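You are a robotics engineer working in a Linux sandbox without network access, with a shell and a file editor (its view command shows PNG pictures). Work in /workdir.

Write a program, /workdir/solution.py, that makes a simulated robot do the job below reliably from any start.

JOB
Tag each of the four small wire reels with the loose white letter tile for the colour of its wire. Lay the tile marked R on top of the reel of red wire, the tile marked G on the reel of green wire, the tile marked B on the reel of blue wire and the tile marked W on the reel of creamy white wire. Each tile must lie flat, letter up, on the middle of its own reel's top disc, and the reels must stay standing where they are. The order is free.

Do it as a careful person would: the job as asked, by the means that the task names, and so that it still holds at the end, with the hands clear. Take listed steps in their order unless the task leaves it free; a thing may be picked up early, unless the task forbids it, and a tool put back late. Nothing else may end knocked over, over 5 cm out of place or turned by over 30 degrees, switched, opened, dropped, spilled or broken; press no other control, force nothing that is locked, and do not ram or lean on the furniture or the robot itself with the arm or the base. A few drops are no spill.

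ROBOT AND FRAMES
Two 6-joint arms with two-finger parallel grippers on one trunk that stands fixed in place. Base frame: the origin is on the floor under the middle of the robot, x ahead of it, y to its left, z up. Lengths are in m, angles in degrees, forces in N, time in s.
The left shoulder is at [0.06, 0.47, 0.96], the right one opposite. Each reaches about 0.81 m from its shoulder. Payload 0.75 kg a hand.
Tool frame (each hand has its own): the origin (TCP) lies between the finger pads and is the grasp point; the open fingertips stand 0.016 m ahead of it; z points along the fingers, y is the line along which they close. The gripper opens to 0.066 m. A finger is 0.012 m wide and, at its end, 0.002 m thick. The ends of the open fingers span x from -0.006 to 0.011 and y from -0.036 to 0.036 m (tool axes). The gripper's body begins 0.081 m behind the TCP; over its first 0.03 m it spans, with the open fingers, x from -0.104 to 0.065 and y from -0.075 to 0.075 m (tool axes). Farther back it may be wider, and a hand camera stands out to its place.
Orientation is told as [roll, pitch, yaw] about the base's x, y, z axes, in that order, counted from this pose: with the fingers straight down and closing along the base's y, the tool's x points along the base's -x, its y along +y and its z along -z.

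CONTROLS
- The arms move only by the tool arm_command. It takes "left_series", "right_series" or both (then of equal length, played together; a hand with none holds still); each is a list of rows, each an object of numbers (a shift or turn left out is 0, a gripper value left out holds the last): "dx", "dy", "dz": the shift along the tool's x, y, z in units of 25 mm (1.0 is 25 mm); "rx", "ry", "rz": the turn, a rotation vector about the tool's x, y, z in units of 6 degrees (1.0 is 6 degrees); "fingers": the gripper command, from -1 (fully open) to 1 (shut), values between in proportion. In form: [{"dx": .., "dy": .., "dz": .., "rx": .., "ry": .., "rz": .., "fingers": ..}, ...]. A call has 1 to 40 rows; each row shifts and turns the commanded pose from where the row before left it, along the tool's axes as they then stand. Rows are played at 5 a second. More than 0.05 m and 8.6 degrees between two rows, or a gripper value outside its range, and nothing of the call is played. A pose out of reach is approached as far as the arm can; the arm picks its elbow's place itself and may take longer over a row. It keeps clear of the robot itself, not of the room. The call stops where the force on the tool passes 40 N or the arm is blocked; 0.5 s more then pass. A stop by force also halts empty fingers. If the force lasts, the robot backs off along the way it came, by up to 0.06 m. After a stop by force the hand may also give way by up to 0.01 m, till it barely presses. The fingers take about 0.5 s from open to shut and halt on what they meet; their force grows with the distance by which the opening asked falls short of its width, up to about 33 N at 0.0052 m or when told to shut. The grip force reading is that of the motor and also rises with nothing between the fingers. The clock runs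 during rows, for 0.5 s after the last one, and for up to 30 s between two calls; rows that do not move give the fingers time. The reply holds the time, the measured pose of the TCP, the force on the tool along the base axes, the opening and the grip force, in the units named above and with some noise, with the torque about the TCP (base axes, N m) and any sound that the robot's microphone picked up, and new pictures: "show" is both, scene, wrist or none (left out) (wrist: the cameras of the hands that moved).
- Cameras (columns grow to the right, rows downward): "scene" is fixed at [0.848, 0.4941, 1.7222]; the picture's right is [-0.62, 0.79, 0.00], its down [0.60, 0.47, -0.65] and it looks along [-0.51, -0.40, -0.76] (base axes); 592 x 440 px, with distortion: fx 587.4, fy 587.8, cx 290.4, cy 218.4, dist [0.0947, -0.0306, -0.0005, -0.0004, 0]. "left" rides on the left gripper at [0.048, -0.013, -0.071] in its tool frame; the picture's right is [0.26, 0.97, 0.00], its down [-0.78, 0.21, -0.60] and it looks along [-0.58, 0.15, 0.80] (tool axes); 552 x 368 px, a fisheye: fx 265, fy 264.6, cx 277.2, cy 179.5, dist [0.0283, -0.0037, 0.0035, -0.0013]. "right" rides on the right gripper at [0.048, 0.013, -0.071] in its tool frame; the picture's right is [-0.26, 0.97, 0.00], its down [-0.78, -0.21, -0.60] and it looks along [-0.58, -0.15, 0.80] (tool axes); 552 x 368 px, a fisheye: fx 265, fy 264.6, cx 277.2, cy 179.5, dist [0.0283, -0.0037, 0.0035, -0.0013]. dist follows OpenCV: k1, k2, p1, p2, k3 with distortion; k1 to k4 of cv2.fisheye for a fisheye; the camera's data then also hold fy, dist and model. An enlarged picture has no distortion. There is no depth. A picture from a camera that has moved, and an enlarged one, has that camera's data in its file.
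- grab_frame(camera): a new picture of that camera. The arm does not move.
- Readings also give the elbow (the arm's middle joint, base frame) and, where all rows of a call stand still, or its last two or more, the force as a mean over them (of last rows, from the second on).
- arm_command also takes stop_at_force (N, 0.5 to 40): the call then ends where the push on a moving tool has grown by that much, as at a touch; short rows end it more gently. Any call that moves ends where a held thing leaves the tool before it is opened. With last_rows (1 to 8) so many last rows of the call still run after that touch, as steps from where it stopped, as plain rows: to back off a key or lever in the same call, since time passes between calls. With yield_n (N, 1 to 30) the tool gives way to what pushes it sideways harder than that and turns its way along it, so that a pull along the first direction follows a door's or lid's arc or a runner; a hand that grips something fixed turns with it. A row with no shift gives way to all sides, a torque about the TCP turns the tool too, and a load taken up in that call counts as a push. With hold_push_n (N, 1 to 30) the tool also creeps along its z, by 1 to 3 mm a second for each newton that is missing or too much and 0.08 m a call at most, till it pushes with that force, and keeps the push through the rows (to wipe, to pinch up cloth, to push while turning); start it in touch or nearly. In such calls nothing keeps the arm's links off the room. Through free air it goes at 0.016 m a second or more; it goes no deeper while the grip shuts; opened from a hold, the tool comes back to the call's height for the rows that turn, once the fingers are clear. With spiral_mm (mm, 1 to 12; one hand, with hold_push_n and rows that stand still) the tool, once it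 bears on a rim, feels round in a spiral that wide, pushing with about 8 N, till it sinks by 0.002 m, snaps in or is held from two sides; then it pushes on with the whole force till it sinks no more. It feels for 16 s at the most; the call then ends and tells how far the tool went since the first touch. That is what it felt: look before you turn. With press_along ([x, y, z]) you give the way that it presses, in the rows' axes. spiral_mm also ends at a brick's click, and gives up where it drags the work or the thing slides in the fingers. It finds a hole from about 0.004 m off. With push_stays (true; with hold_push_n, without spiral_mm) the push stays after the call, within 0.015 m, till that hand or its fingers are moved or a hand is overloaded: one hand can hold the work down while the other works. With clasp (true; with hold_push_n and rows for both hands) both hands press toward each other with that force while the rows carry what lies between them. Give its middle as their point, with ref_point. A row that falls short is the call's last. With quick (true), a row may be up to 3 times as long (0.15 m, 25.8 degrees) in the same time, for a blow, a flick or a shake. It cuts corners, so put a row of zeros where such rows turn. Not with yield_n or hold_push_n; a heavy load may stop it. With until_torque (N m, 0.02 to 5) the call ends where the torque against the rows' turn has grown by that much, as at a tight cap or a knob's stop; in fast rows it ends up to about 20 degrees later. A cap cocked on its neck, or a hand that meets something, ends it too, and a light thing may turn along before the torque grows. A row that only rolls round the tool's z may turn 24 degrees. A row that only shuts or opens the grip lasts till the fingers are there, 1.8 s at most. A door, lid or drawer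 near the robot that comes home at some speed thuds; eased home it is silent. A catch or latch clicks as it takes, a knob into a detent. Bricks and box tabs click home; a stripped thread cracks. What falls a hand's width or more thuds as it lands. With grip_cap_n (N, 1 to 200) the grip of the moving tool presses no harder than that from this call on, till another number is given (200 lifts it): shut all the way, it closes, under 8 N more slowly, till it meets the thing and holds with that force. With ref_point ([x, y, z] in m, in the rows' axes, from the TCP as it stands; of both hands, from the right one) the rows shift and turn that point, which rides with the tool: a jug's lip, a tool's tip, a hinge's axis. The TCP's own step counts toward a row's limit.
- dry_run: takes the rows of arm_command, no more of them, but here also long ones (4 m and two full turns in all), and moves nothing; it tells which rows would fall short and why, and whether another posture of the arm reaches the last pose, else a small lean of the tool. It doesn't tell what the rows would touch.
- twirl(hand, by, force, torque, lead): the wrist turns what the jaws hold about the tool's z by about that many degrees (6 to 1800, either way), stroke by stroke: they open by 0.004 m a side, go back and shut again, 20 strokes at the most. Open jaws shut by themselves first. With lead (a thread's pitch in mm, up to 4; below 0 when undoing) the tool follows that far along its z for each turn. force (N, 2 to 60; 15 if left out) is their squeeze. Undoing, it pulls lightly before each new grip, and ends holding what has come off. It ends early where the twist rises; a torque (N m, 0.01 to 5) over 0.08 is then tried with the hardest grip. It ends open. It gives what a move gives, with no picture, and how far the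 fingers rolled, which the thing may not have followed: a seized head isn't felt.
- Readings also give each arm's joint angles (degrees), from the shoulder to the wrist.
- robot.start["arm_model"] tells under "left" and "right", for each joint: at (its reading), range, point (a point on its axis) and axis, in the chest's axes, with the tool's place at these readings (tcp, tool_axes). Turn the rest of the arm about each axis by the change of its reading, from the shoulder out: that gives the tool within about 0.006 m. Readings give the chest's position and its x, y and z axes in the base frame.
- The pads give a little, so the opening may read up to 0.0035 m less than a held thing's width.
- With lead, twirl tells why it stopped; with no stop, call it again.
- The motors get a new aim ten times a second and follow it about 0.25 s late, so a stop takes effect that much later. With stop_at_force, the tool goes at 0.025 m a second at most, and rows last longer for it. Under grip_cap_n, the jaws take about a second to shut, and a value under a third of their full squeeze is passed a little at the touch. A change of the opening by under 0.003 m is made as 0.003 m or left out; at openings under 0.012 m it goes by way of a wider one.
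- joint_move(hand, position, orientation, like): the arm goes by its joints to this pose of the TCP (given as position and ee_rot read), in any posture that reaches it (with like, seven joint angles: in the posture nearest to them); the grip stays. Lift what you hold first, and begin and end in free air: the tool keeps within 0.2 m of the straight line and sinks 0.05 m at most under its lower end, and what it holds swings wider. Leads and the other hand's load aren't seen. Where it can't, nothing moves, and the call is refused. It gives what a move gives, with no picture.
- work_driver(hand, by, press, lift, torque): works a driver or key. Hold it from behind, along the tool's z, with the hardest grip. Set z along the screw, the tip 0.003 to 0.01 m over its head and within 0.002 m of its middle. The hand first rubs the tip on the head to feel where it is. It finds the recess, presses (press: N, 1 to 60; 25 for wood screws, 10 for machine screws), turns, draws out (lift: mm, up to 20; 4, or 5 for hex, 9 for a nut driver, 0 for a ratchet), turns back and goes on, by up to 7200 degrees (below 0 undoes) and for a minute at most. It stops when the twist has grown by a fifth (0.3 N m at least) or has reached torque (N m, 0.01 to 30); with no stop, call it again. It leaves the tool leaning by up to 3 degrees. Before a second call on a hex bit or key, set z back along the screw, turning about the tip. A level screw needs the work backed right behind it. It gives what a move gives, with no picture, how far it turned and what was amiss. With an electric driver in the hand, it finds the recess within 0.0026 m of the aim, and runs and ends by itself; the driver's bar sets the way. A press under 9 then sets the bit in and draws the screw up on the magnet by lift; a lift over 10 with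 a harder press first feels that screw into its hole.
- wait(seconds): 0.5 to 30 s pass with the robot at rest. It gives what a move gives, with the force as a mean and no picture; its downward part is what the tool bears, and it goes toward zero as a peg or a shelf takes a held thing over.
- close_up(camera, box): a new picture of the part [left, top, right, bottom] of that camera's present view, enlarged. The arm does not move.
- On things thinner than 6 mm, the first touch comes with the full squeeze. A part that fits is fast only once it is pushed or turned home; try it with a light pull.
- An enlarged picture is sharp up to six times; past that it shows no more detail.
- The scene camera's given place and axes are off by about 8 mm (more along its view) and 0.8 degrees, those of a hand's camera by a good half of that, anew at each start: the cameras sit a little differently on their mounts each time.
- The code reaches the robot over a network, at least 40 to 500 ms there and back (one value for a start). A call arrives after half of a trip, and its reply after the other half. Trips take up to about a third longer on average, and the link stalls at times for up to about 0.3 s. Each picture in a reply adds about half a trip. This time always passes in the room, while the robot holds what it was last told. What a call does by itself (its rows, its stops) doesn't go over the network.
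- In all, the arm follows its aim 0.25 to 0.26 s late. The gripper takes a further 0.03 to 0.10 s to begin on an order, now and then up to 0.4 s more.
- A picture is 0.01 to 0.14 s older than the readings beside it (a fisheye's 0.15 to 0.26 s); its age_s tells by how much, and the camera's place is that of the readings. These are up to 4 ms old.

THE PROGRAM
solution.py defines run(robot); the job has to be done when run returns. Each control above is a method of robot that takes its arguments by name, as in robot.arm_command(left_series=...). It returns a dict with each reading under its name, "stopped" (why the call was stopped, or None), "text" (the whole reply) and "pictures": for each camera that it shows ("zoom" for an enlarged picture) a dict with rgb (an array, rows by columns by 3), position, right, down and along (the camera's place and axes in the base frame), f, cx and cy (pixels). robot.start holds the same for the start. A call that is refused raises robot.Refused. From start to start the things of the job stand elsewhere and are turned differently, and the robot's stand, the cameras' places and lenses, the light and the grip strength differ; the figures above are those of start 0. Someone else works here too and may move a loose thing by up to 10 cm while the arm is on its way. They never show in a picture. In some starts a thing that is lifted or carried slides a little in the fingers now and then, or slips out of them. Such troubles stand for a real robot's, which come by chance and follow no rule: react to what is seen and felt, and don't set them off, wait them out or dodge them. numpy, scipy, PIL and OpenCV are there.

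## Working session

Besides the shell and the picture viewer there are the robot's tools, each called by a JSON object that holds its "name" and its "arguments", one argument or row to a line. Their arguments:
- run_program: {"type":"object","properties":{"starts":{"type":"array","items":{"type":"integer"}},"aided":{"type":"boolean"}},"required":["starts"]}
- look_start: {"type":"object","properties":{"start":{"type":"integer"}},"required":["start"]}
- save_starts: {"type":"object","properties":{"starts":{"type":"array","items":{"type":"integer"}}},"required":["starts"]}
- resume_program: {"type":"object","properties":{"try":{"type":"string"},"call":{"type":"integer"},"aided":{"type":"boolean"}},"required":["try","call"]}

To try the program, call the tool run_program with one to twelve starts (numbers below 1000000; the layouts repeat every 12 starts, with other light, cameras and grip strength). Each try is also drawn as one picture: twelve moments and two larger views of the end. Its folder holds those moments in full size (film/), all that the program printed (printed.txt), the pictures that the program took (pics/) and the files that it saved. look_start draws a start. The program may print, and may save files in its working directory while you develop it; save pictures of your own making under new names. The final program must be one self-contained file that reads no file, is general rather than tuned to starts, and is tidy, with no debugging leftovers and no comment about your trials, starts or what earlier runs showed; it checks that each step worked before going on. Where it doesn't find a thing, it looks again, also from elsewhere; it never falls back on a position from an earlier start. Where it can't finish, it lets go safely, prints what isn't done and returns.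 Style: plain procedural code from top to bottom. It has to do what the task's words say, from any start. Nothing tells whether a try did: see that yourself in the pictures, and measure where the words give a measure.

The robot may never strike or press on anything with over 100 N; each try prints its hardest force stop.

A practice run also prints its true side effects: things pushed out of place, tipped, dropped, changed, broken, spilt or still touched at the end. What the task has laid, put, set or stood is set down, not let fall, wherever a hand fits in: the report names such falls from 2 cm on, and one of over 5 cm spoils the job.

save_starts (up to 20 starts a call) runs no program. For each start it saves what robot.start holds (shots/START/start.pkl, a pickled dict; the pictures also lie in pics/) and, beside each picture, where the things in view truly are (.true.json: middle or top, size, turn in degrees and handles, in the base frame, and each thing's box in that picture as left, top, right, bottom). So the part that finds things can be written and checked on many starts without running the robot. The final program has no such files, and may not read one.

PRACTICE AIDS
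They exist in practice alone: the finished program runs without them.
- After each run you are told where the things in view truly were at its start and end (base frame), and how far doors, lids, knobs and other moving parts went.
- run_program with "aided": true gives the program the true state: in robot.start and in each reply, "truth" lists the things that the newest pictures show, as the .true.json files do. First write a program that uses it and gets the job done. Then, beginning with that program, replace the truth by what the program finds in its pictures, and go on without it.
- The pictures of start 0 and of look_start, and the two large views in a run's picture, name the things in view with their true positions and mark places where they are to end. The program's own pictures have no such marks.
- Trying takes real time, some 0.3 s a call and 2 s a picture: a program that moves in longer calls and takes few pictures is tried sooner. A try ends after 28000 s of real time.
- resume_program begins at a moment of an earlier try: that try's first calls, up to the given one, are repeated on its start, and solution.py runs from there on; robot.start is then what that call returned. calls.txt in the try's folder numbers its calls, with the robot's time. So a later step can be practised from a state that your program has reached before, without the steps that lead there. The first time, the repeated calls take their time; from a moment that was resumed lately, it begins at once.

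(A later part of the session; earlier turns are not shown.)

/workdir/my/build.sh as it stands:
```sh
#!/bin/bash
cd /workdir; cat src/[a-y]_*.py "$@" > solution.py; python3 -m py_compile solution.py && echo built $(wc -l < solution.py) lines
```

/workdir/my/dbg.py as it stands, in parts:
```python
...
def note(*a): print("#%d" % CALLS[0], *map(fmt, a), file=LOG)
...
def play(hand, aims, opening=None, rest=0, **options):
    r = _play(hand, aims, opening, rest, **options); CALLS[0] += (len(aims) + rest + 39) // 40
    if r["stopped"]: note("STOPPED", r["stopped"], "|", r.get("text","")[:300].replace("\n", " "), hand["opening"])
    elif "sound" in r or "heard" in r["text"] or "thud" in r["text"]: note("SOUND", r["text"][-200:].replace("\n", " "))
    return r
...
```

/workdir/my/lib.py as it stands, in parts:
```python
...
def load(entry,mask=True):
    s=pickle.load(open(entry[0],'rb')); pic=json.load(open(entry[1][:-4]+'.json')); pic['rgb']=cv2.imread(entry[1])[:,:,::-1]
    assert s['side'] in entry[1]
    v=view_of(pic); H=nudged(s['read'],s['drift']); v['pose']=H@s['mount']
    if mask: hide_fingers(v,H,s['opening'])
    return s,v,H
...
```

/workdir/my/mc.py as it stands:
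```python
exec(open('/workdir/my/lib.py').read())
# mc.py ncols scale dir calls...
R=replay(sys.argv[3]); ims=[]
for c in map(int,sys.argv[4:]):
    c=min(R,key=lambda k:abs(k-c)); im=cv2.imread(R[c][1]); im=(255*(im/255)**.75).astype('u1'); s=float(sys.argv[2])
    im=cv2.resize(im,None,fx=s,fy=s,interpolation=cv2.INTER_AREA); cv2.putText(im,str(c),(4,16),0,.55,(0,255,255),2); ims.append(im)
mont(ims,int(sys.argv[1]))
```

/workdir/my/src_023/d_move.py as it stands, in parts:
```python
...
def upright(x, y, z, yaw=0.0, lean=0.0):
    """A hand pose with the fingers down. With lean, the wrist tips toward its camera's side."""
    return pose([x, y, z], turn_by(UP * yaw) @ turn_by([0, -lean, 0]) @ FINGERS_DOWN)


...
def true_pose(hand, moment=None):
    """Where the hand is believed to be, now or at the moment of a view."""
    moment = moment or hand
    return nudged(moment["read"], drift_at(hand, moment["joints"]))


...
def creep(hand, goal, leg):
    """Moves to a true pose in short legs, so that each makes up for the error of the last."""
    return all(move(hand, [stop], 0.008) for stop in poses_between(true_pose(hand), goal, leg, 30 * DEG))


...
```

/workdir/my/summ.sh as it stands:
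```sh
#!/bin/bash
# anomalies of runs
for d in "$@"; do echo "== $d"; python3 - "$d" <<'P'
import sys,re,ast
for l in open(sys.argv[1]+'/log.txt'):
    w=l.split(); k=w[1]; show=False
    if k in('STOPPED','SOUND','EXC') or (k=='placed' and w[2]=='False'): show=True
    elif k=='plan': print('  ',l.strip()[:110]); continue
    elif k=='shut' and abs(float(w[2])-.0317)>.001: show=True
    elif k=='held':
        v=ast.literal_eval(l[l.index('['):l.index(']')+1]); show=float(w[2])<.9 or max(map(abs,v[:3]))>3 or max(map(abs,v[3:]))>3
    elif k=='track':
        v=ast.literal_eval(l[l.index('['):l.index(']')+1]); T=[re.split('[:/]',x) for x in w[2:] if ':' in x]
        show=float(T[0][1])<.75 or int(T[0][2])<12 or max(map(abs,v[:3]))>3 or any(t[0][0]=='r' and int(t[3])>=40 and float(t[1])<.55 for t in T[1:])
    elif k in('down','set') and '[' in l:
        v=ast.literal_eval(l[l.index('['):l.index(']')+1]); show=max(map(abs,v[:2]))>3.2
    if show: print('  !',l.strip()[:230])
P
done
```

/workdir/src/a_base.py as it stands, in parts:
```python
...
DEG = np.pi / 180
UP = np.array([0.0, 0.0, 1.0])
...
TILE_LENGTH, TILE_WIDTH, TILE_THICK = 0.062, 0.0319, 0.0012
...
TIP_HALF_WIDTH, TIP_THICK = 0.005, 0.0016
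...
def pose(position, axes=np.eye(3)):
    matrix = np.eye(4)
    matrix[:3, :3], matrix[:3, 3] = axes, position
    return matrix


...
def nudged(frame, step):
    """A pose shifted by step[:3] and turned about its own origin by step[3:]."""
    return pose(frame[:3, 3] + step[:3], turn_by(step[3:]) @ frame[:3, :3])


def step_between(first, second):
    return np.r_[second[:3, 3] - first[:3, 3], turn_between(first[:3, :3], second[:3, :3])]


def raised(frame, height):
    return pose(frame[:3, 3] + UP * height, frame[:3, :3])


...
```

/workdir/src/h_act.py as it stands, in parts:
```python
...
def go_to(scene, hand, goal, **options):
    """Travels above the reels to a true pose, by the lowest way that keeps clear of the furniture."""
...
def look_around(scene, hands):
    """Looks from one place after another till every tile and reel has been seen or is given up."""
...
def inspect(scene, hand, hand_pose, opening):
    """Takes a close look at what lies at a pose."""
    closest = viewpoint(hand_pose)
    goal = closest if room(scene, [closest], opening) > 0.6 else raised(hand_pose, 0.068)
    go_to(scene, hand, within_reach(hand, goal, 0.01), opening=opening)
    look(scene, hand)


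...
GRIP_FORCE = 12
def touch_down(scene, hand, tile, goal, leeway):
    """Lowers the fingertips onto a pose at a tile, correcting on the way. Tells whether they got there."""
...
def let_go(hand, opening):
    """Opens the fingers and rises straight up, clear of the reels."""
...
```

```bash
cd /workdir; my/summ.sh runs/023_start{145,149,153} | cut -c1-150; grep -E "set down" runs/023_start149/log.txt | cut -c1-80; python3 my/t29.py | head -2 >/dev/null; python3 - <<'E'
import pickle,numpy as np
D=pickle.load(open('/workdir/my/drift.pkl','rb'))
E=np.array([(r['after']-r['before'])*1e3 for d,R in D.items() if '023' in d for r in R if r['kind']=='look'])
print(np.percentile(np.hypot(E[:,0],E[:,1]),[50,90,99,100]).round(1))
E
python3 my/t21.py | grep -E "023_" | cut -c1-100; grep -E "rR" runs/023_start145/log.txt | grep -E "track|look" | cut -c1-110 | sed -n '8,26p'
```

```text
== runs/023_start145
   #22 plan G left 0.3352 (0.3382 0.3345 6 0.044 None)
   #57 plan W left 1.014 (0.9978 -49.88 6 0.044 None)
   #94 plan R right 2.16 (5.706 0.3684 6 0.044 None)
   #132 plan B left 10.37 (10.39 -45 4 0 [19.1, -46.2, 0.0, 0.0, 0.0, 0.0])
   #161 plan B left 4.1 (4.187 -77.58 6 0.044 None)
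== runs/023_start149
   #22 plan B left 0.2779 (0.2779 -0.7105 6 0.044 None)
  ! #33 track tB:1.00/35/96 tG:1.00/17/43 rG:0.00/0/0 rB:0.53/6/58 [-0.1, 0.2, 0.0, -0.1, 0.1, -0.0]
  ! #46 held 1 0 0 [-0.4, -0.0, -2.3, 0.1, 7.8, -0.1] 7.638
   #62 plan R right 0.3589 (0.3518 -0.7747 6 0.044 None)
   #97 plan W left 0.662 (0.6597 -29.04 6 0.044 None)
  ! #110 track tW:1.00/35/96 tB:1.00/9/23 rB:0.53/4/43 rW:0.96/6/24 [-0.1, 0.1, 0.2, -0.1, 0.1, -0.0]
  ! #120 STOPPED stopped in row 3 (left hand): the held thing left the tool; the commanded pose is now the measured one | clock: 237.9 left_position: 
  ! #120 placed False 0.0134
   #128 plan W left 0.2935 (0.2938 -7.163 6 0.044 None)
  ! #131 track tW:1.00/35/96 rW:0.44/11/90 [-0.7, -0.4, -0.5, 0.3, -0.4, -0.3]
  ! #133 track tW:1.00/35/96 rW:0.43/10/88 [0.2, -0.3, 0.1, 0.3, -0.2, -0.2]
  ! #135 track tW:1.00/35/96 rW:0.40/8/87 [0.3, 0.2, 0.1, -0.1, 0.0, -0.1]
  ! #137 track tW:1.00/35/96 rW:0.41/8/86 [-0.0, -0.0, 0.3, -0.0, 0.3, -0.1]
  ! #139 track tW:1.00/35/96 rW:0.42/8/85 [0.2, -0.2, 0.1, 0.0, 0.2, -0.1]
  ! #141 track tW:1.00/35/96 rW:0.42/8/85 [-0.1, 0.1, 0.3, 0.1, -0.0, -0.0]
  ! #147 track rW:0.97/23/61 [-2.1, 3.4, 0.2, -0.0, 0.3, 0.4]
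   #157 plan G left 0.8015 (0.7958 -1.231 12 0.044 None)
== runs/023_start153
   #22 plan W left 0.82 (0.7427 -33.25 12 0.044 None)
  ! #36 shut 0
  ! #36 shut 0
  ! #36 shut 0
  ! #36 placed False 0
   #45 plan G left 3.587 (3.592 0.37 12 0.044 None)
   #79 plan B left 3.372 (3.54 0.742 12 0.04 None)
  ! #84 track tB:0.14/1/96 tG:0.00/0/0 rB:1.00/8/30 rG:1.00/4/20 [0.6, -1.9, 2.5, 0.0, -0.8, -0.2]
  ! #84 placed False 0.0413
   #93 plan R right 3.844 (3.928 -16.26 18 0.044 None)
  ! #118 held 1 0 0 [-0.2, -0.1, -1.4, -2.2, 3.5, 0.3] 4.166
   #131 plan W left 8.102 (8.095 -0 20 0 [-25.5, -25.5, 0.0, 0.0, 0.0, 0.0])
   #160 plan W left 1.761 (1.774 -31.04 12 0.044 None)
   #194 plan B left 21.22 (21.4 45 28.95 0 [-46.2, -19.1, 0.0, 0.0, 0.0, 0.0])
   #225 plan B left 22.25 (22.25 -0 44 0 [-46.2, -19.1, 0.0, 0.0, 0.0, 0.0])
  ! #241 track tB:0.77/6/22 tG:0.00/0/2 rG:0.91/4/23 rB:0.96/7/25 [-0.4, 0.6, 0.2, -0.2, 0.2, 0.2]
   #256 plan B left 27.65 (27.65 22.5 44 0 [-46.2, -19.1, 0.0, 0.0, 0.0, 0.0])
  ! #270 track tB:0.88/9/32 tG:0.00/0/0 rG:0.69/0/13 rB:0.94/15/36 [-0.5, 1.2, -0.1, 0.1, 0.1, 0.3]
   #286 plan B left 11.46 (12.23 -0 20 0 [-83.1, -34.4, 0.0, 0.0, 0.0, 0.0])
   #318 plan B left 6.051 (6.075 3.921 12 0.037 None)
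#54 set down [-2.3, -0.2, 1.7, 0.1, 0.3, -0.1] [-5.7, 3.7, 2.9]
#89 set down [-0.5, -0.6, 3.0, 0.3, 0.2, 0.2] [-10.1, -7.9, 4.9]
#150 set down [-1.2, 0.3, 2.6, 0.0, 0.4, -0.1] [-9.4, 5.3, 5.3]
#184 set down [-0.4, 0.9, 2.7, 0.0, 0.1, 0.0] [-6.0, 7.3, 4.6]
[ 1.1  2.9  5.  10.5]
MOVE runs/023_start142 #70 tG [85. -9.] 85 depth 40->125
MOVE runs/023_start143 #73 tB [ 48. -13.] 50 depth 41->89
MOVE runs/023_start145 #129 rR [  7. -28.] 29 depth 47->54
   slip runs/023_start149 #120 [0.4178, 0.3315, 0.7884]
MOVE runs/023_start151 #127 tG [-12.   1.] 12 depth 39->27
MOVE runs/023_start153 #43 tW [27. 34.] 43 depth 53->80
MOVE runs/023_start153 #90 tB [82.  7.] 82 depth 62->144
#97 track tR:1.00/35/96 tG:0.00/0/0 rR:0.96/16/53 rG:1.00/13/40 [0.1, 0.3, 0.8, 0.1, -0.0, 0.0]
#99 track tR:1.00/35/96 tG:0.00/0/0 rR:0.97/10/37 rG:1.00/4/21 [0.4, 0.0, -0.4, -0.0, -0.2, 0.0]
#101 track tR:1.00/35/96 tG:0.00/0/0 rR:0.96/7/26 rG:0.70/1/27 [0.5, -0.3, -0.1, 0.1, -0.4, 0.0]
#103 track tR:1.00/35/96 tG:0.00/0/0 rR:1.00/6/23 rG:0.68/1/28 [0.5, 0.3, 0.3, 0.0, -0.0, 0.0]
#105 track tR:1.00/35/96 tG:0.00/0/0 rR:1.00/2/17 rG:0.64/1/28 [-0.0, -0.1, 0.1, 0.1, 0.1, -0.0]
#107 track tR:1.00/35/96 tG:0.00/0/0 rR:1.00/0/10 rG:0.62/1/29 [0.4, 0.0, 0.1, 0.2, -0.1, 0.1]
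#113 look right rR:0.98/16 [-0.5, -4.0, -2.1, -1.8, 0.1, 2.4] [0.3, 1.0, -0.5, 0.1, 1.4, -2.2]
#120 track rR:1.00/25/62 [0.1, -0.3, 0.1, 0.2, -0.0, -0.1]
#122 track rR:1.00/25/63 [0.0, -0.2, 0.2, 0.0, -0.1, -0.0]
#129 look right rR:0.87/42 tR^:1.00/35 [0.1, -4.8, -4.3, -1.3, 0.5, 2.1] [0.3, 0.8, -0.3, 0.2, 1.4, -2.2]
#161 look left rG:0.86/46 rB:0.83/36 tB:1.00/35 tG^:1.00/36 tNone^:0.91/18 rR:0.73/14 [-1.5, 4.7, -2.3, 0.7, -
#200 look right rR:0.97/41 rG:0.86/41 rB:0.98/19 tG^:1.00/35 tR^:1.00/18 [-0.4, -4.2, -3.9, -1.7, 0.6, 2.3] [0
```

```bash
cd /workdir; awk '{n=substr($1,2)+0} (n>=190 && n<=320)' runs/023_start153/log.txt | grep -E "slid|down -|down 0.004|plan|MAP" | sed -E 's/MAP.*(tB[^ ]*).*(rB[^ ]*).*/MAP \1 \2/' | cut -c1-130; python3 my/mc.py 4 0.7 runs/023_start153 211 223 243 254 274 284 301 316
```

```text
#192 MAP tB(0.530,0.104,3) rB(0.463,0.171)
#194 plan B left 21.22 (21.4 45 28.95 0 [-46.2, -19.1, 0.0, 0.0, 0.0, 0.0])
#206 down 0.004 [1.2, -0.7, 5.6, 0.2, -0.5, 0.0] [-2.9, 4.0, 4.8]
#210 down -0.0025 [-0.8, -0.1, -1.4, -0.1, 0.3, -0.3] [-13.0, 12.5, 9.9]
#215 slid [-0.9, -0.9, -1.3, 0.0, -0.1, -0.0] [13.7, -11.8, -7.0]
#223 MAP tB(0.530,0.104,3) rB(0.463,0.171)
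#225 plan B left 22.25 (22.25 -0 44 0 [-46.2, -19.1, 0.0, 0.0, 0.0, 0.0])
#237 down 0.004 [1.5, -3.0, 6.4, -0.3, -0.9, -0.2] [2.1, -3.8, 4.7]
#241 down -0.0025 [-1.0, 0.7, -0.9, 0.2, 0.2, 0.1] [-1.2, -2.3, 7.9]
#246 slid [-2.5, -2.4, -0.5, 0.2, -0.4, 0.0] [9.9, -11.5, -9.2]
#254 MAP tB(0.534,0.103,4) rB(0.462,0.171)
#256 plan B left 27.65 (27.65 22.5 44 0 [-46.2, -19.1, 0.0, 0.0, 0.0, 0.0])
#268 down 0.004 [1.0, 1.9, 2.9, -0.4, 0.3, 0.1] [-11.3, 15.7, 7.5]
#270 down -0.0025 [1.5, 1.2, 0.2, 0.0, -0.1, 0.0] [-10.9, 16.3, 8.5]
#276 slid [1.2, 1.4, -0.4, 0.4, -0.3, 0.1] [13.4, -13.0, -6.4]
#284 MAP tB(0.514,0.094,3) rB(0.462,0.171)
#286 plan B left 11.46 (12.23 -0 20 0 [-83.1, -34.4, 0.0, 0.0, 0.0, 0.0])
#298 down 0.004 [-0.5, -0.7, 3.9, -0.4, -0.0, -0.1] [-12.9, 12.4, 6.4]
#300 down -0.0025 [0.2, -0.8, -0.4, 0.0, -0.2, -0.1] [-15.2, 15.1, 6.6]
#308 slid [1.1, -0.0, -1.4, 0.2, -0.2, -0.2] [13.7, -15.5, -6.3]
#316 MAP tB(0.486,0.079,4) rB(0.462,0.171)
#318 plan B left 6.051 (6.075 3.921 12 0.037 None)
```

View /workdir/my/v.png

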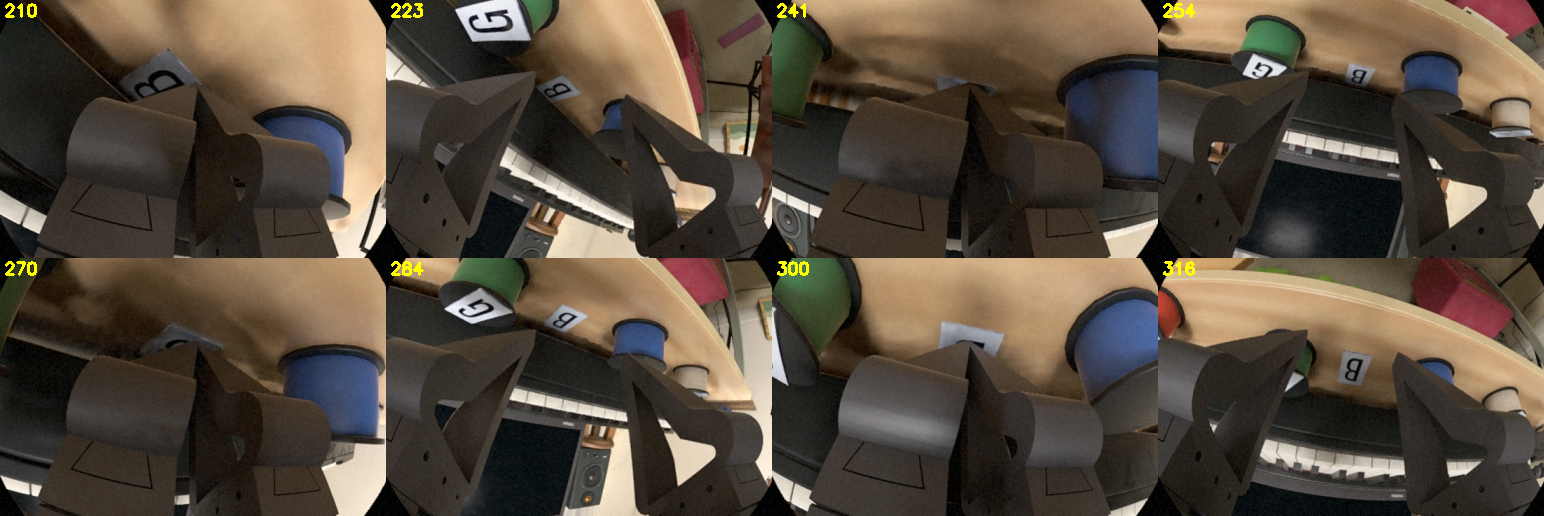

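```bash
cd /workdir; cat > my/t38.py <<'E'
import re,glob,sys,ast,numpy as np
rows=[]
for d in sorted(sum((glob.glob('runs/%s_*'%a) for a in sys.argv[1:]),[])):
    M={}; plan=None; slid=None
    for l in open(d+'/log.txt'):
        w=l.split()
        if w[1]=='plan' and '[' in l:
            sh=np.array(ast.literal_eval(l[l.index('['):l.index(']')+1])[:2]); plan=(w[2],w[3],sh,float(w[6]),float(w[7]),w[0]); slid=None
        if w[1]=='down': dz=ast.literal_eval(l[l.index('['):l.index(']')+1])[2]
        if w[1]=='slid': slid=ast.literal_eval(l[l.index('['):l.index(']')+1])
        if w[1]=='MAP':
            N={a:np.array([float(x),float(y)])*1e3 for a,x,y in re.findall(r't([RGBW])\(([-\d.]+),([-\d.]+)',l)}
            if plan and slid and plan[0] in N and plan[0] in M:
                v=N[plan[0]]-M[plan[0]]; sh=plan[2]; L=np.linalg.norm(sh); s=np.array([.06,.47 if plan[1]=='left' else -.47])*1e3; r=M[plan[0]]-s; r/=np.linalg.norm(r)
                rows.append((sh@r/L,L,L-v@sh/L,plan[4],dz,slid[2],d[5:]+plan[5]))
            M=N; plan=None
A=np.array([r[:6] for r in rows])
for lo,hi in((-1.1,-.5),(-.5,0),(0,.5),(.5,1.1)):
    B=A[(A[:,0]>lo)&(A[:,0]<=hi)]
    if len(B): print('radial',lo,hi,len(B),'short by',np.percentile(B[:,2],[10,50,75,90,100]).round(0),'share>8mm',np.mean(B[:,2]>8).round(2))
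for r in rows:
    if r[2]>8: print('  rad %.1f L %.0f short %.0f lean %.0f dz %.1f end z %.1f %s'%r)
E
python3 my/t38.py 013 014 015 016 020 022 023
```

```text
radial -1.1 -0.5 66 short by [-1.  4.  7. 10. 36.] share>8mm 0.14
radial -0.5 0 14 short by [-1.  3. 26. 52. 58.] share>8mm 0.36
radial 0 0.5 3 short by [-5. -3. -2. -1. -1.] share>8mm 0.0
radial 0.5 1.1 24 short by [-4. -1.  1.  2.  7.] share>8mm 0.0
  rad -0.8 L 36 short 11 lean -0 dz -0.1 end z -0.2 013_start102#144
  rad -1.0 L 36 short 9 lean 16 dz -0.2 end z 0.1 013_start99#111
  rad -0.8 L 36 short 28 lean 8 dz -0.6 end z -1.4 014_start114#125
  rad -0.8 L 36 short 29 lean 8 dz -1.3 end z -1.4 014_start114#151
  rad -0.8 L 24 short 16 lean 8 dz -0.9 end z -1.2 014_start114#177
  rad -0.8 L 36 short 36 lean 8 dz -0.2 end z -1.2 014_start116#92
  rad -0.8 L 36 short 29 lean 16 dz -0.6 end z -1.0 014_start116#118
  rad -1.0 L 24 short 9 lean 8 dz 0.1 end z 0.4 014_start116#144
  rad -0.7 L 36 short 10 lean 16 dz -0.1 end z 0.1 014_start116#265
  rad -0.3 L 36 short 22 lean 28 dz 0.1 end z -0.5 020_start130#21
  rad -0.5 L 50 short 50 lean 29 dz -1.4 end z -1.3 023_start153#194
  rad -0.5 L 50 short 53 lean 44 dz -0.9 end z -0.5 023_start153#225
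  rad -0.5 L 50 short 28 lean 44 dz 0.2 end z -0.4 023_start153#256
  rad -0.5 L 90 short 58 lean 20 dz -0.4 end z -1.4 023_start153#286
```

```bash
cd /workdir; cat > my/e7.py <<'E'

PRE=[0.004,0.0015]
def slide(scene, plan):
    hand, tile, press = plan["hand"], plan["tile"], plan["pose"]
    play(hand, [], opening=0.0, rest=6, grip_cap_n=GRIP_FORCE)
    F=None
    if touch_down(scene, hand, tile, press, 0.002):
        f0=hand["force"][2]
        play(hand, [raised(hand["aim"], -PRE[0])]); f1=hand["force"][2]
        creep(hand, raised(nudged(press, plan["shift"]), -PRE[1]), 0.013)
        F=(f0,f1,hand["force"][2],step_between(nudged(press, plan["shift"]), true_pose(hand)))
    end = true_pose(hand)
    let_go(hand, 0.0)
    tile["seen"] = False
    inspect(scene, hand, end, 0.05)
    note("RESULT",str(PRE),plan["shift"][:2]*1e3,((scene["tile"]["W"]["pose"]-tile["pose"])[:2,3]*1e3).round(),F)
def tag_reels(scene, hands):
    hand=hands[0]; look_around(scene,hands); home=scene["tile"]["W"]["pose"][:3,3].copy()
    for pre in ([.004,.0015],[.008,.0015],[.004,.004],[.012,.0015],[.008,.003]):
        for k in range(2):
            tile=scene["tile"]["W"]; inspect(scene,hand,upright(*tile["pose"][:3,3],0,20*DEG),.05); tile=scene["tile"]["W"]
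            goal=home+[-.02 if k==0 else .015,0,0]; shift=np.r_[goal-tile["pose"][:3,3],0,0,0]; PRE[:]=pre
            press=upright(*(tile["pose"][:3,3]+UP*TILE_THICK),0,20*DEG)@pose([-TIP_HALF_WIDTH,0,0])
            go_to(scene,hand,raised(press,.068),opening=0.0,grip_cap_n=GRIP_FORCE)
            slide(scene,dict(hand=hand,tile=tile,pose=press,shift=shift))
E
my/build.sh my/dbg.py my/e7.py
```

```text
built 1718 lines
```

{"name": "run_program", "arguments": {
  "starts": [153,114],
  "aided": true
}}

```text
start 153: the program ran to its end; ended at 472 s after 314 calls; force stops 0; side effects: none; picture: runs/024_start153/film.png
truly, at the start (base frame, m): letter tile middle [0.443, -0.077, 0.721], turned 73.0 degrees; wire reel middle [0.429, -0.178, 0.741], turned -175.0 degrees; letter tile middle [0.425, 0.06, 0.721], turned -90.0 degrees; wire reel middle [0.474, -0.002, 0.741], turned 56.0 degrees; letter tile middle [0.446, 0.097, 0.721], turned -90.0 degrees; wire reel middle [0.46, 0.17, 0.742], turned -90.0 degrees; letter tile middle [0.438, 0.233, 0.721], turned 56.0 degrees; wire reel middle [0.466, 0.329, 0.741], turned 120.0 degrees; letter tile middle [0.481, -0.253, 0.897], turned -90.0 degrees; letter tile middle [0.481, -0.253, 0.828], turned -90.0 degrees; piano middle f key middle [0.596, -0.097, 0.819], turned to -0.0 degrees (shut 0.0, open 3.0); piano middle e key middle [0.597, -0.078, 0.819], turned to -0.0 degrees (shut 0.0, open 3.0); piano middle g key middle [0.597, -0.122, 0.819], turned to -0.0 degrees (shut 0.0, open 3.0); piano middle d key middle [0.599, -0.053, 0.819], turned to -0.0 degrees (shut 0.0, open 3.0); letter tile middle [0.481, -0.287, 0.897], turned -90.0 degrees; piano middle c key middle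 [0.597, -0.027, 0.819], turned to -0.0 degrees (shut 0.0, open 3.0)
truly, at the end (base frame, m): letter tile middle [0.443, -0.077, 0.721], turned 73.0 degrees; wire reel middle [0.429, -0.178, 0.741], turned -175.0 degrees; letter tile middle [0.425, 0.06, 0.721], turned -90.0 degrees; wire reel middle [0.474, -0.002, 0.741], turned 56.0 degrees; letter tile middle [0.446, 0.097, 0.721], turned -90.0 degrees; wire reel middle [0.458, 0.158, 0.741], turned -86.0 degrees; letter tile middle [0.451, 0.237, 0.721], turned 59.0 degrees; wire reel middle [0.466, 0.329, 0.741], turned 120.0 degrees; letter tile middle [0.481, -0.354, 0.897], turned -90.0 degrees; letter tile middle [0.481, -0.387, 0.897], turned -90.0 degrees; letter tile middle [0.481, -0.32, 0.897], turned -90.0 degrees; letter tile middle [0.481, -0.287, 0.897], turned -90.0 degrees; letter tile middle [0.481, -0.253, 0.897], turned -90.0 degrees; letter tile middle [0.481, -0.354, 0.828], turned -90.0 degrees; letter tile middle [0.481, -0.32, 0.828], turned -90.0 degrees; light box power switch middle [0.499, -0.493, 0.943], turned to 7.0 degrees (shut -7.0, open 7.0)
truly, parts that move: piano middle f key turns from 0 (shut) to 3 (open) degrees: -0 at the start, -0 to -0 on the way, -0 at the end; piano middle e key turns from 0 (shut) to 3 (open) degrees: -0 at the start, -0 to -0 on the way, -0 at the end; piano middle g key turns from 0 (shut) to 3 (open) degrees: -0 at the start, -0 to -0 on the way, -0 at the end; piano middle d key turns from 0 (shut) to 3 (open) degrees: -0 at the start, -0 to -0 on the way, -0 at the end; piano middle c key turns from 0 (shut) to 3 (open) degrees: -0 at the start, -0 to -0 on the way, -0 at the end; light box power switch turns from -7 (shut) to 7 (open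) degrees: 7 at the start, 7 to 7 on the way, 7 at the end; piano small f key turns from 0 (shut) to 3 (open) degrees: -0 at the start, -0 to -0 on the way, -0 at the end; piano small b key turns from 0 (shut) to 3 (open) degrees: -0 at the start, -0 to -0 on the way, -0 at the end
Not on their reels: tiles R, G, B, W

start 114: the program ran to its end; ended at 434 s after 238 calls; force stops 0; side effects: none; picture: runs/024_start114/film.png
truly, at the start (base frame, m): letter tile middle [0.33, -0.07, 0.721], turned -90.0 degrees; wire reel middle [0.346, -0.162, 0.741], turned -39.0 degrees; letter tile middle [0.325, 0.061, 0.721], turned -89.0 degrees; wire reel middle [0.346, 0.01, 0.741], turned 74.0 degrees; letter tile middle [0.325, 0.115, 0.721], turned -90.0 degrees; wire reel middle [0.374, 0.172, 0.741], turned 93.0 degrees; letter tile middle [0.345, 0.262, 0.721], turned 100.0 degrees; wire reel middle [0.363, 0.367, 0.741], turned 86.0 degrees; piano contra f key middle [0.496, 0.397, 0.819], turned to -0.0 degrees (shut 0.0, open 3.0); piano contra e key middle [0.497, 0.416, 0.819], turned to -0.0 degrees (shut 0.0, open 3.0); piano contra g key middle [0.497, 0.372, 0.819], turned to -0.0 degrees (shut 0.0, open 3.0); piano contra d key middle [0.499, 0.442, 0.819], turned to -0.0 degrees (shut 0.0, open 3.0); piano contra a key middle [0.497, 0.347, 0.819], turned to -0.0 degrees (shut 0.0, open 3.0); piano contra c key middle [0.497, 0.467, 0.819], turned to -0.0 degrees (shut 0.0, open 3.0); piano contra b key middle [0.496, 0.322, 0.819], turned to -0.0 degrees (shut 0.0, open 3.0); piano contra f sharp key middle [0.533, 0.386, 0.827], turned to -0.0 degrees (shut 0.0, open 3.0)
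truly, at the end (base frame, m): letter tile middle [0.33, -0.07, 0.721], turned -90.0 degrees; wire reel middle [0.346, -0.162, 0.741], turned -39.0 degrees; letter tile middle [0.325, 0.061, 0.721], turned -89.0 degrees; wire reel middle [0.346, 0.01, 0.741], turned 74.0 degrees; letter tile middle [0.325, 0.115, 0.721], turned -90.0 degrees; wire reel middle [0.374, 0.172, 0.741], turned 93.0 degrees; letter tile middle [0.32, 0.262, 0.721], turned 99.0 degrees; wire reel middle [0.363, 0.367, 0.741], turned 86.0 degrees; letter tile middle [0.382, -0.353, 0.897], turned -90.0 degrees; letter tile middle [0.382, -0.387, 0.897], turned -90.0 degrees; letter tile middle [0.382, -0.32, 0.897], turned -90.0 degrees; letter tile middle [0.382, -0.253, 0.897], turned -90.0 degrees; letter tile middle [0.382, -0.353, 0.828], turned -90.0 degrees; letter tile middle [0.382, -0.32, 0.828], turned -90.0 degrees; light box middle [0.395, -0.383, 0.829], turned -90.0 degrees; letter tile middle [0.382, -0.253, 0.828], turned -90.0 degrees
truly, parts that move: piano contra f key turns from 0 (shut) to 3 (open) degrees: -0 at the start, -0 to -0 on the way, -0 at the end; piano contra e key turns from 0 (shut) to 3 (open) degrees: -0 at the start, -0 to -0 on the way, -0 at the end; piano contra g key turns from 0 (shut) to 3 (open) degrees: -0 at the start, -0 to -0 on the way, -0 at the end; piano contra d key turns from 0 (shut) to 3 (open) degrees: -0 at the start, -0 to -0 on the way, -0 at the end; piano contra a key turns from 0 (shut) to 3 (open) degrees: -0 at the start, -0 to -0 on the way, -0 at the end; piano contra c key turns from 0 (shut) to 3 (open) degrees: -0 at the start, -0 to -0 on the way, -0 at the end; piano contra b key turns from 0 (shut) to 3 (open)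 degrees: -0 at the start, -0 to -0 on the way, -0 at the end; piano contra f sharp key turns from 0 (shut) to 3 (open) degrees: -0 at the start, -0 to -0 on the way, -0 at the end
Not on their reels: tiles R, G, B, W
```

```bash
cd /workdir; grep -h -E "RESULT|STOPPED" runs/024_*/log.txt | cut -c1-170
```

```text
#31 RESULT [0.004, 0.0015] [-20.2657, -0.364] [0.0, 0.0] None
#57 RESULT [0.004, 0.0015] [14.7343, -0.364] [14.0, 0.0] (8.5 16.4 15.6 [-0.9, -2.2, -1.4, -0.2, -0.4, -0.7])
#86 RESULT [0.008, 0.0015] [-34.1776, -0.4045] [-42.0, 5.0] (6.3 24.4 2.7 [-0.1, -0.4, 0.0, -0.2, -0.4, 0.3])
#115 RESULT [0.008, 0.0015] [42.8924, -4.8342] [43.0, 2.0] (10.2 26.2 21.6 [-0.7, 0.0, -1.9, -0.0, -0.3, 0.3])
#144 RESULT [0.004, 0.004] [-34.7586, -6.5798] [-35.0, -4.0] (8.5 16.9 10.2 [4.5, -0.2, -0.4, 0.1, -0.7, 0.1])
#155 RESULT [0.004, 0.004] [35.3517, -2.5113] [-0.0, -1.0] None
#166 RESULT [0.012, 0.0015] [0.3289, -2.1475] [-0.0, -1.0] None
#195 RESULT [0.012, 0.0015] [35.3794, -1.7673] [32.0, 6.0] (9.1 32.2 24.1 [0.0, -1.0, -2.0, -0.1, 0.3, -0.2])
#224 RESULT [0.008, 0.003] [-31.8517, -8.0298] [0.0, 0.0] (11.5 24.4 6.1 [1.0, 0.1, -0.4, -0.1, -0.1, 0.1])
#235 RESULT [0.008, 0.003] [3.1483, -8.0298] [0.0, 0.0] None
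#47 RESULT [0.004, 0.0015] [-19.7748, -2.0414] [-14.0, -5.0] (9.5 15.2 -3 [1.4, -0.7, -0.2, -0.3, -0.2, 0.1])
#75 RESULT [0.004, 0.0015] [29.463, 2.7225] [30.0, 3.0] (11.9 16.9 13.7 [-0.4, -0.9, -0.7, 0.4, 0.0, 0.2])
#105 RESULT [0.008, 0.0015] [-36.1057, -0.9801] [-42.0, 1.0] (8.7 20.1 -0.1 [0.6, -0.2, 0.1, -0.1, -0.0, -0.1])
#134 RESULT [0.008, 0.0015] [40.6646, -2.189] [42.0, 0.0] (10.4 22.1 16.9 [-0.3, -0.7, -0.6, -0.0, -0.0, 0.1])
#163 RESULT [0.004, 0.004] [-35.8553, -2.6436] [-38.0, -2.0] (8.8 12.9 -0.5 [2.3, -0.7, -0.2, -0.3, -0.4, -0.1])
#192 RESULT [0.004, 0.004] [36.4378, -0.5834] [37.0, 4.0] (9.9 15.5 19.6 [1.3, -2.0, -0.9, -0.1, -0.2, -0.3])
#222 RESULT [0.012, 0.0015] [-35.5761, -4.8514] [-38.0, -5.0] (10.3 22.6 0.7 [2.2, 0.1, -0.1, -0.3, 0.1, -0.0])
#253 RESULT [0.012, 0.0015] [36.9931, -0.2489] [36.0, 5.0] (9.7 28.3 22.4 [0.5, -0.7, -0.7, -0.2, -0.2, 0.2])
#282 RESULT [0.008, 0.003] [-33.9145, -5.6882] [-37.0, -5.0] (8.4 18.3 1.4 [1.5, -0.2, -0.2, -0.2, -0.5, 0.1])
#311 RESULT [0.008, 0.003] [38.2691, -0.5927] [35.0, 6.0] (6.6 21 21.2 [0.4, -1.5, -0.9, 0.1, -0.0, 0.1])
```

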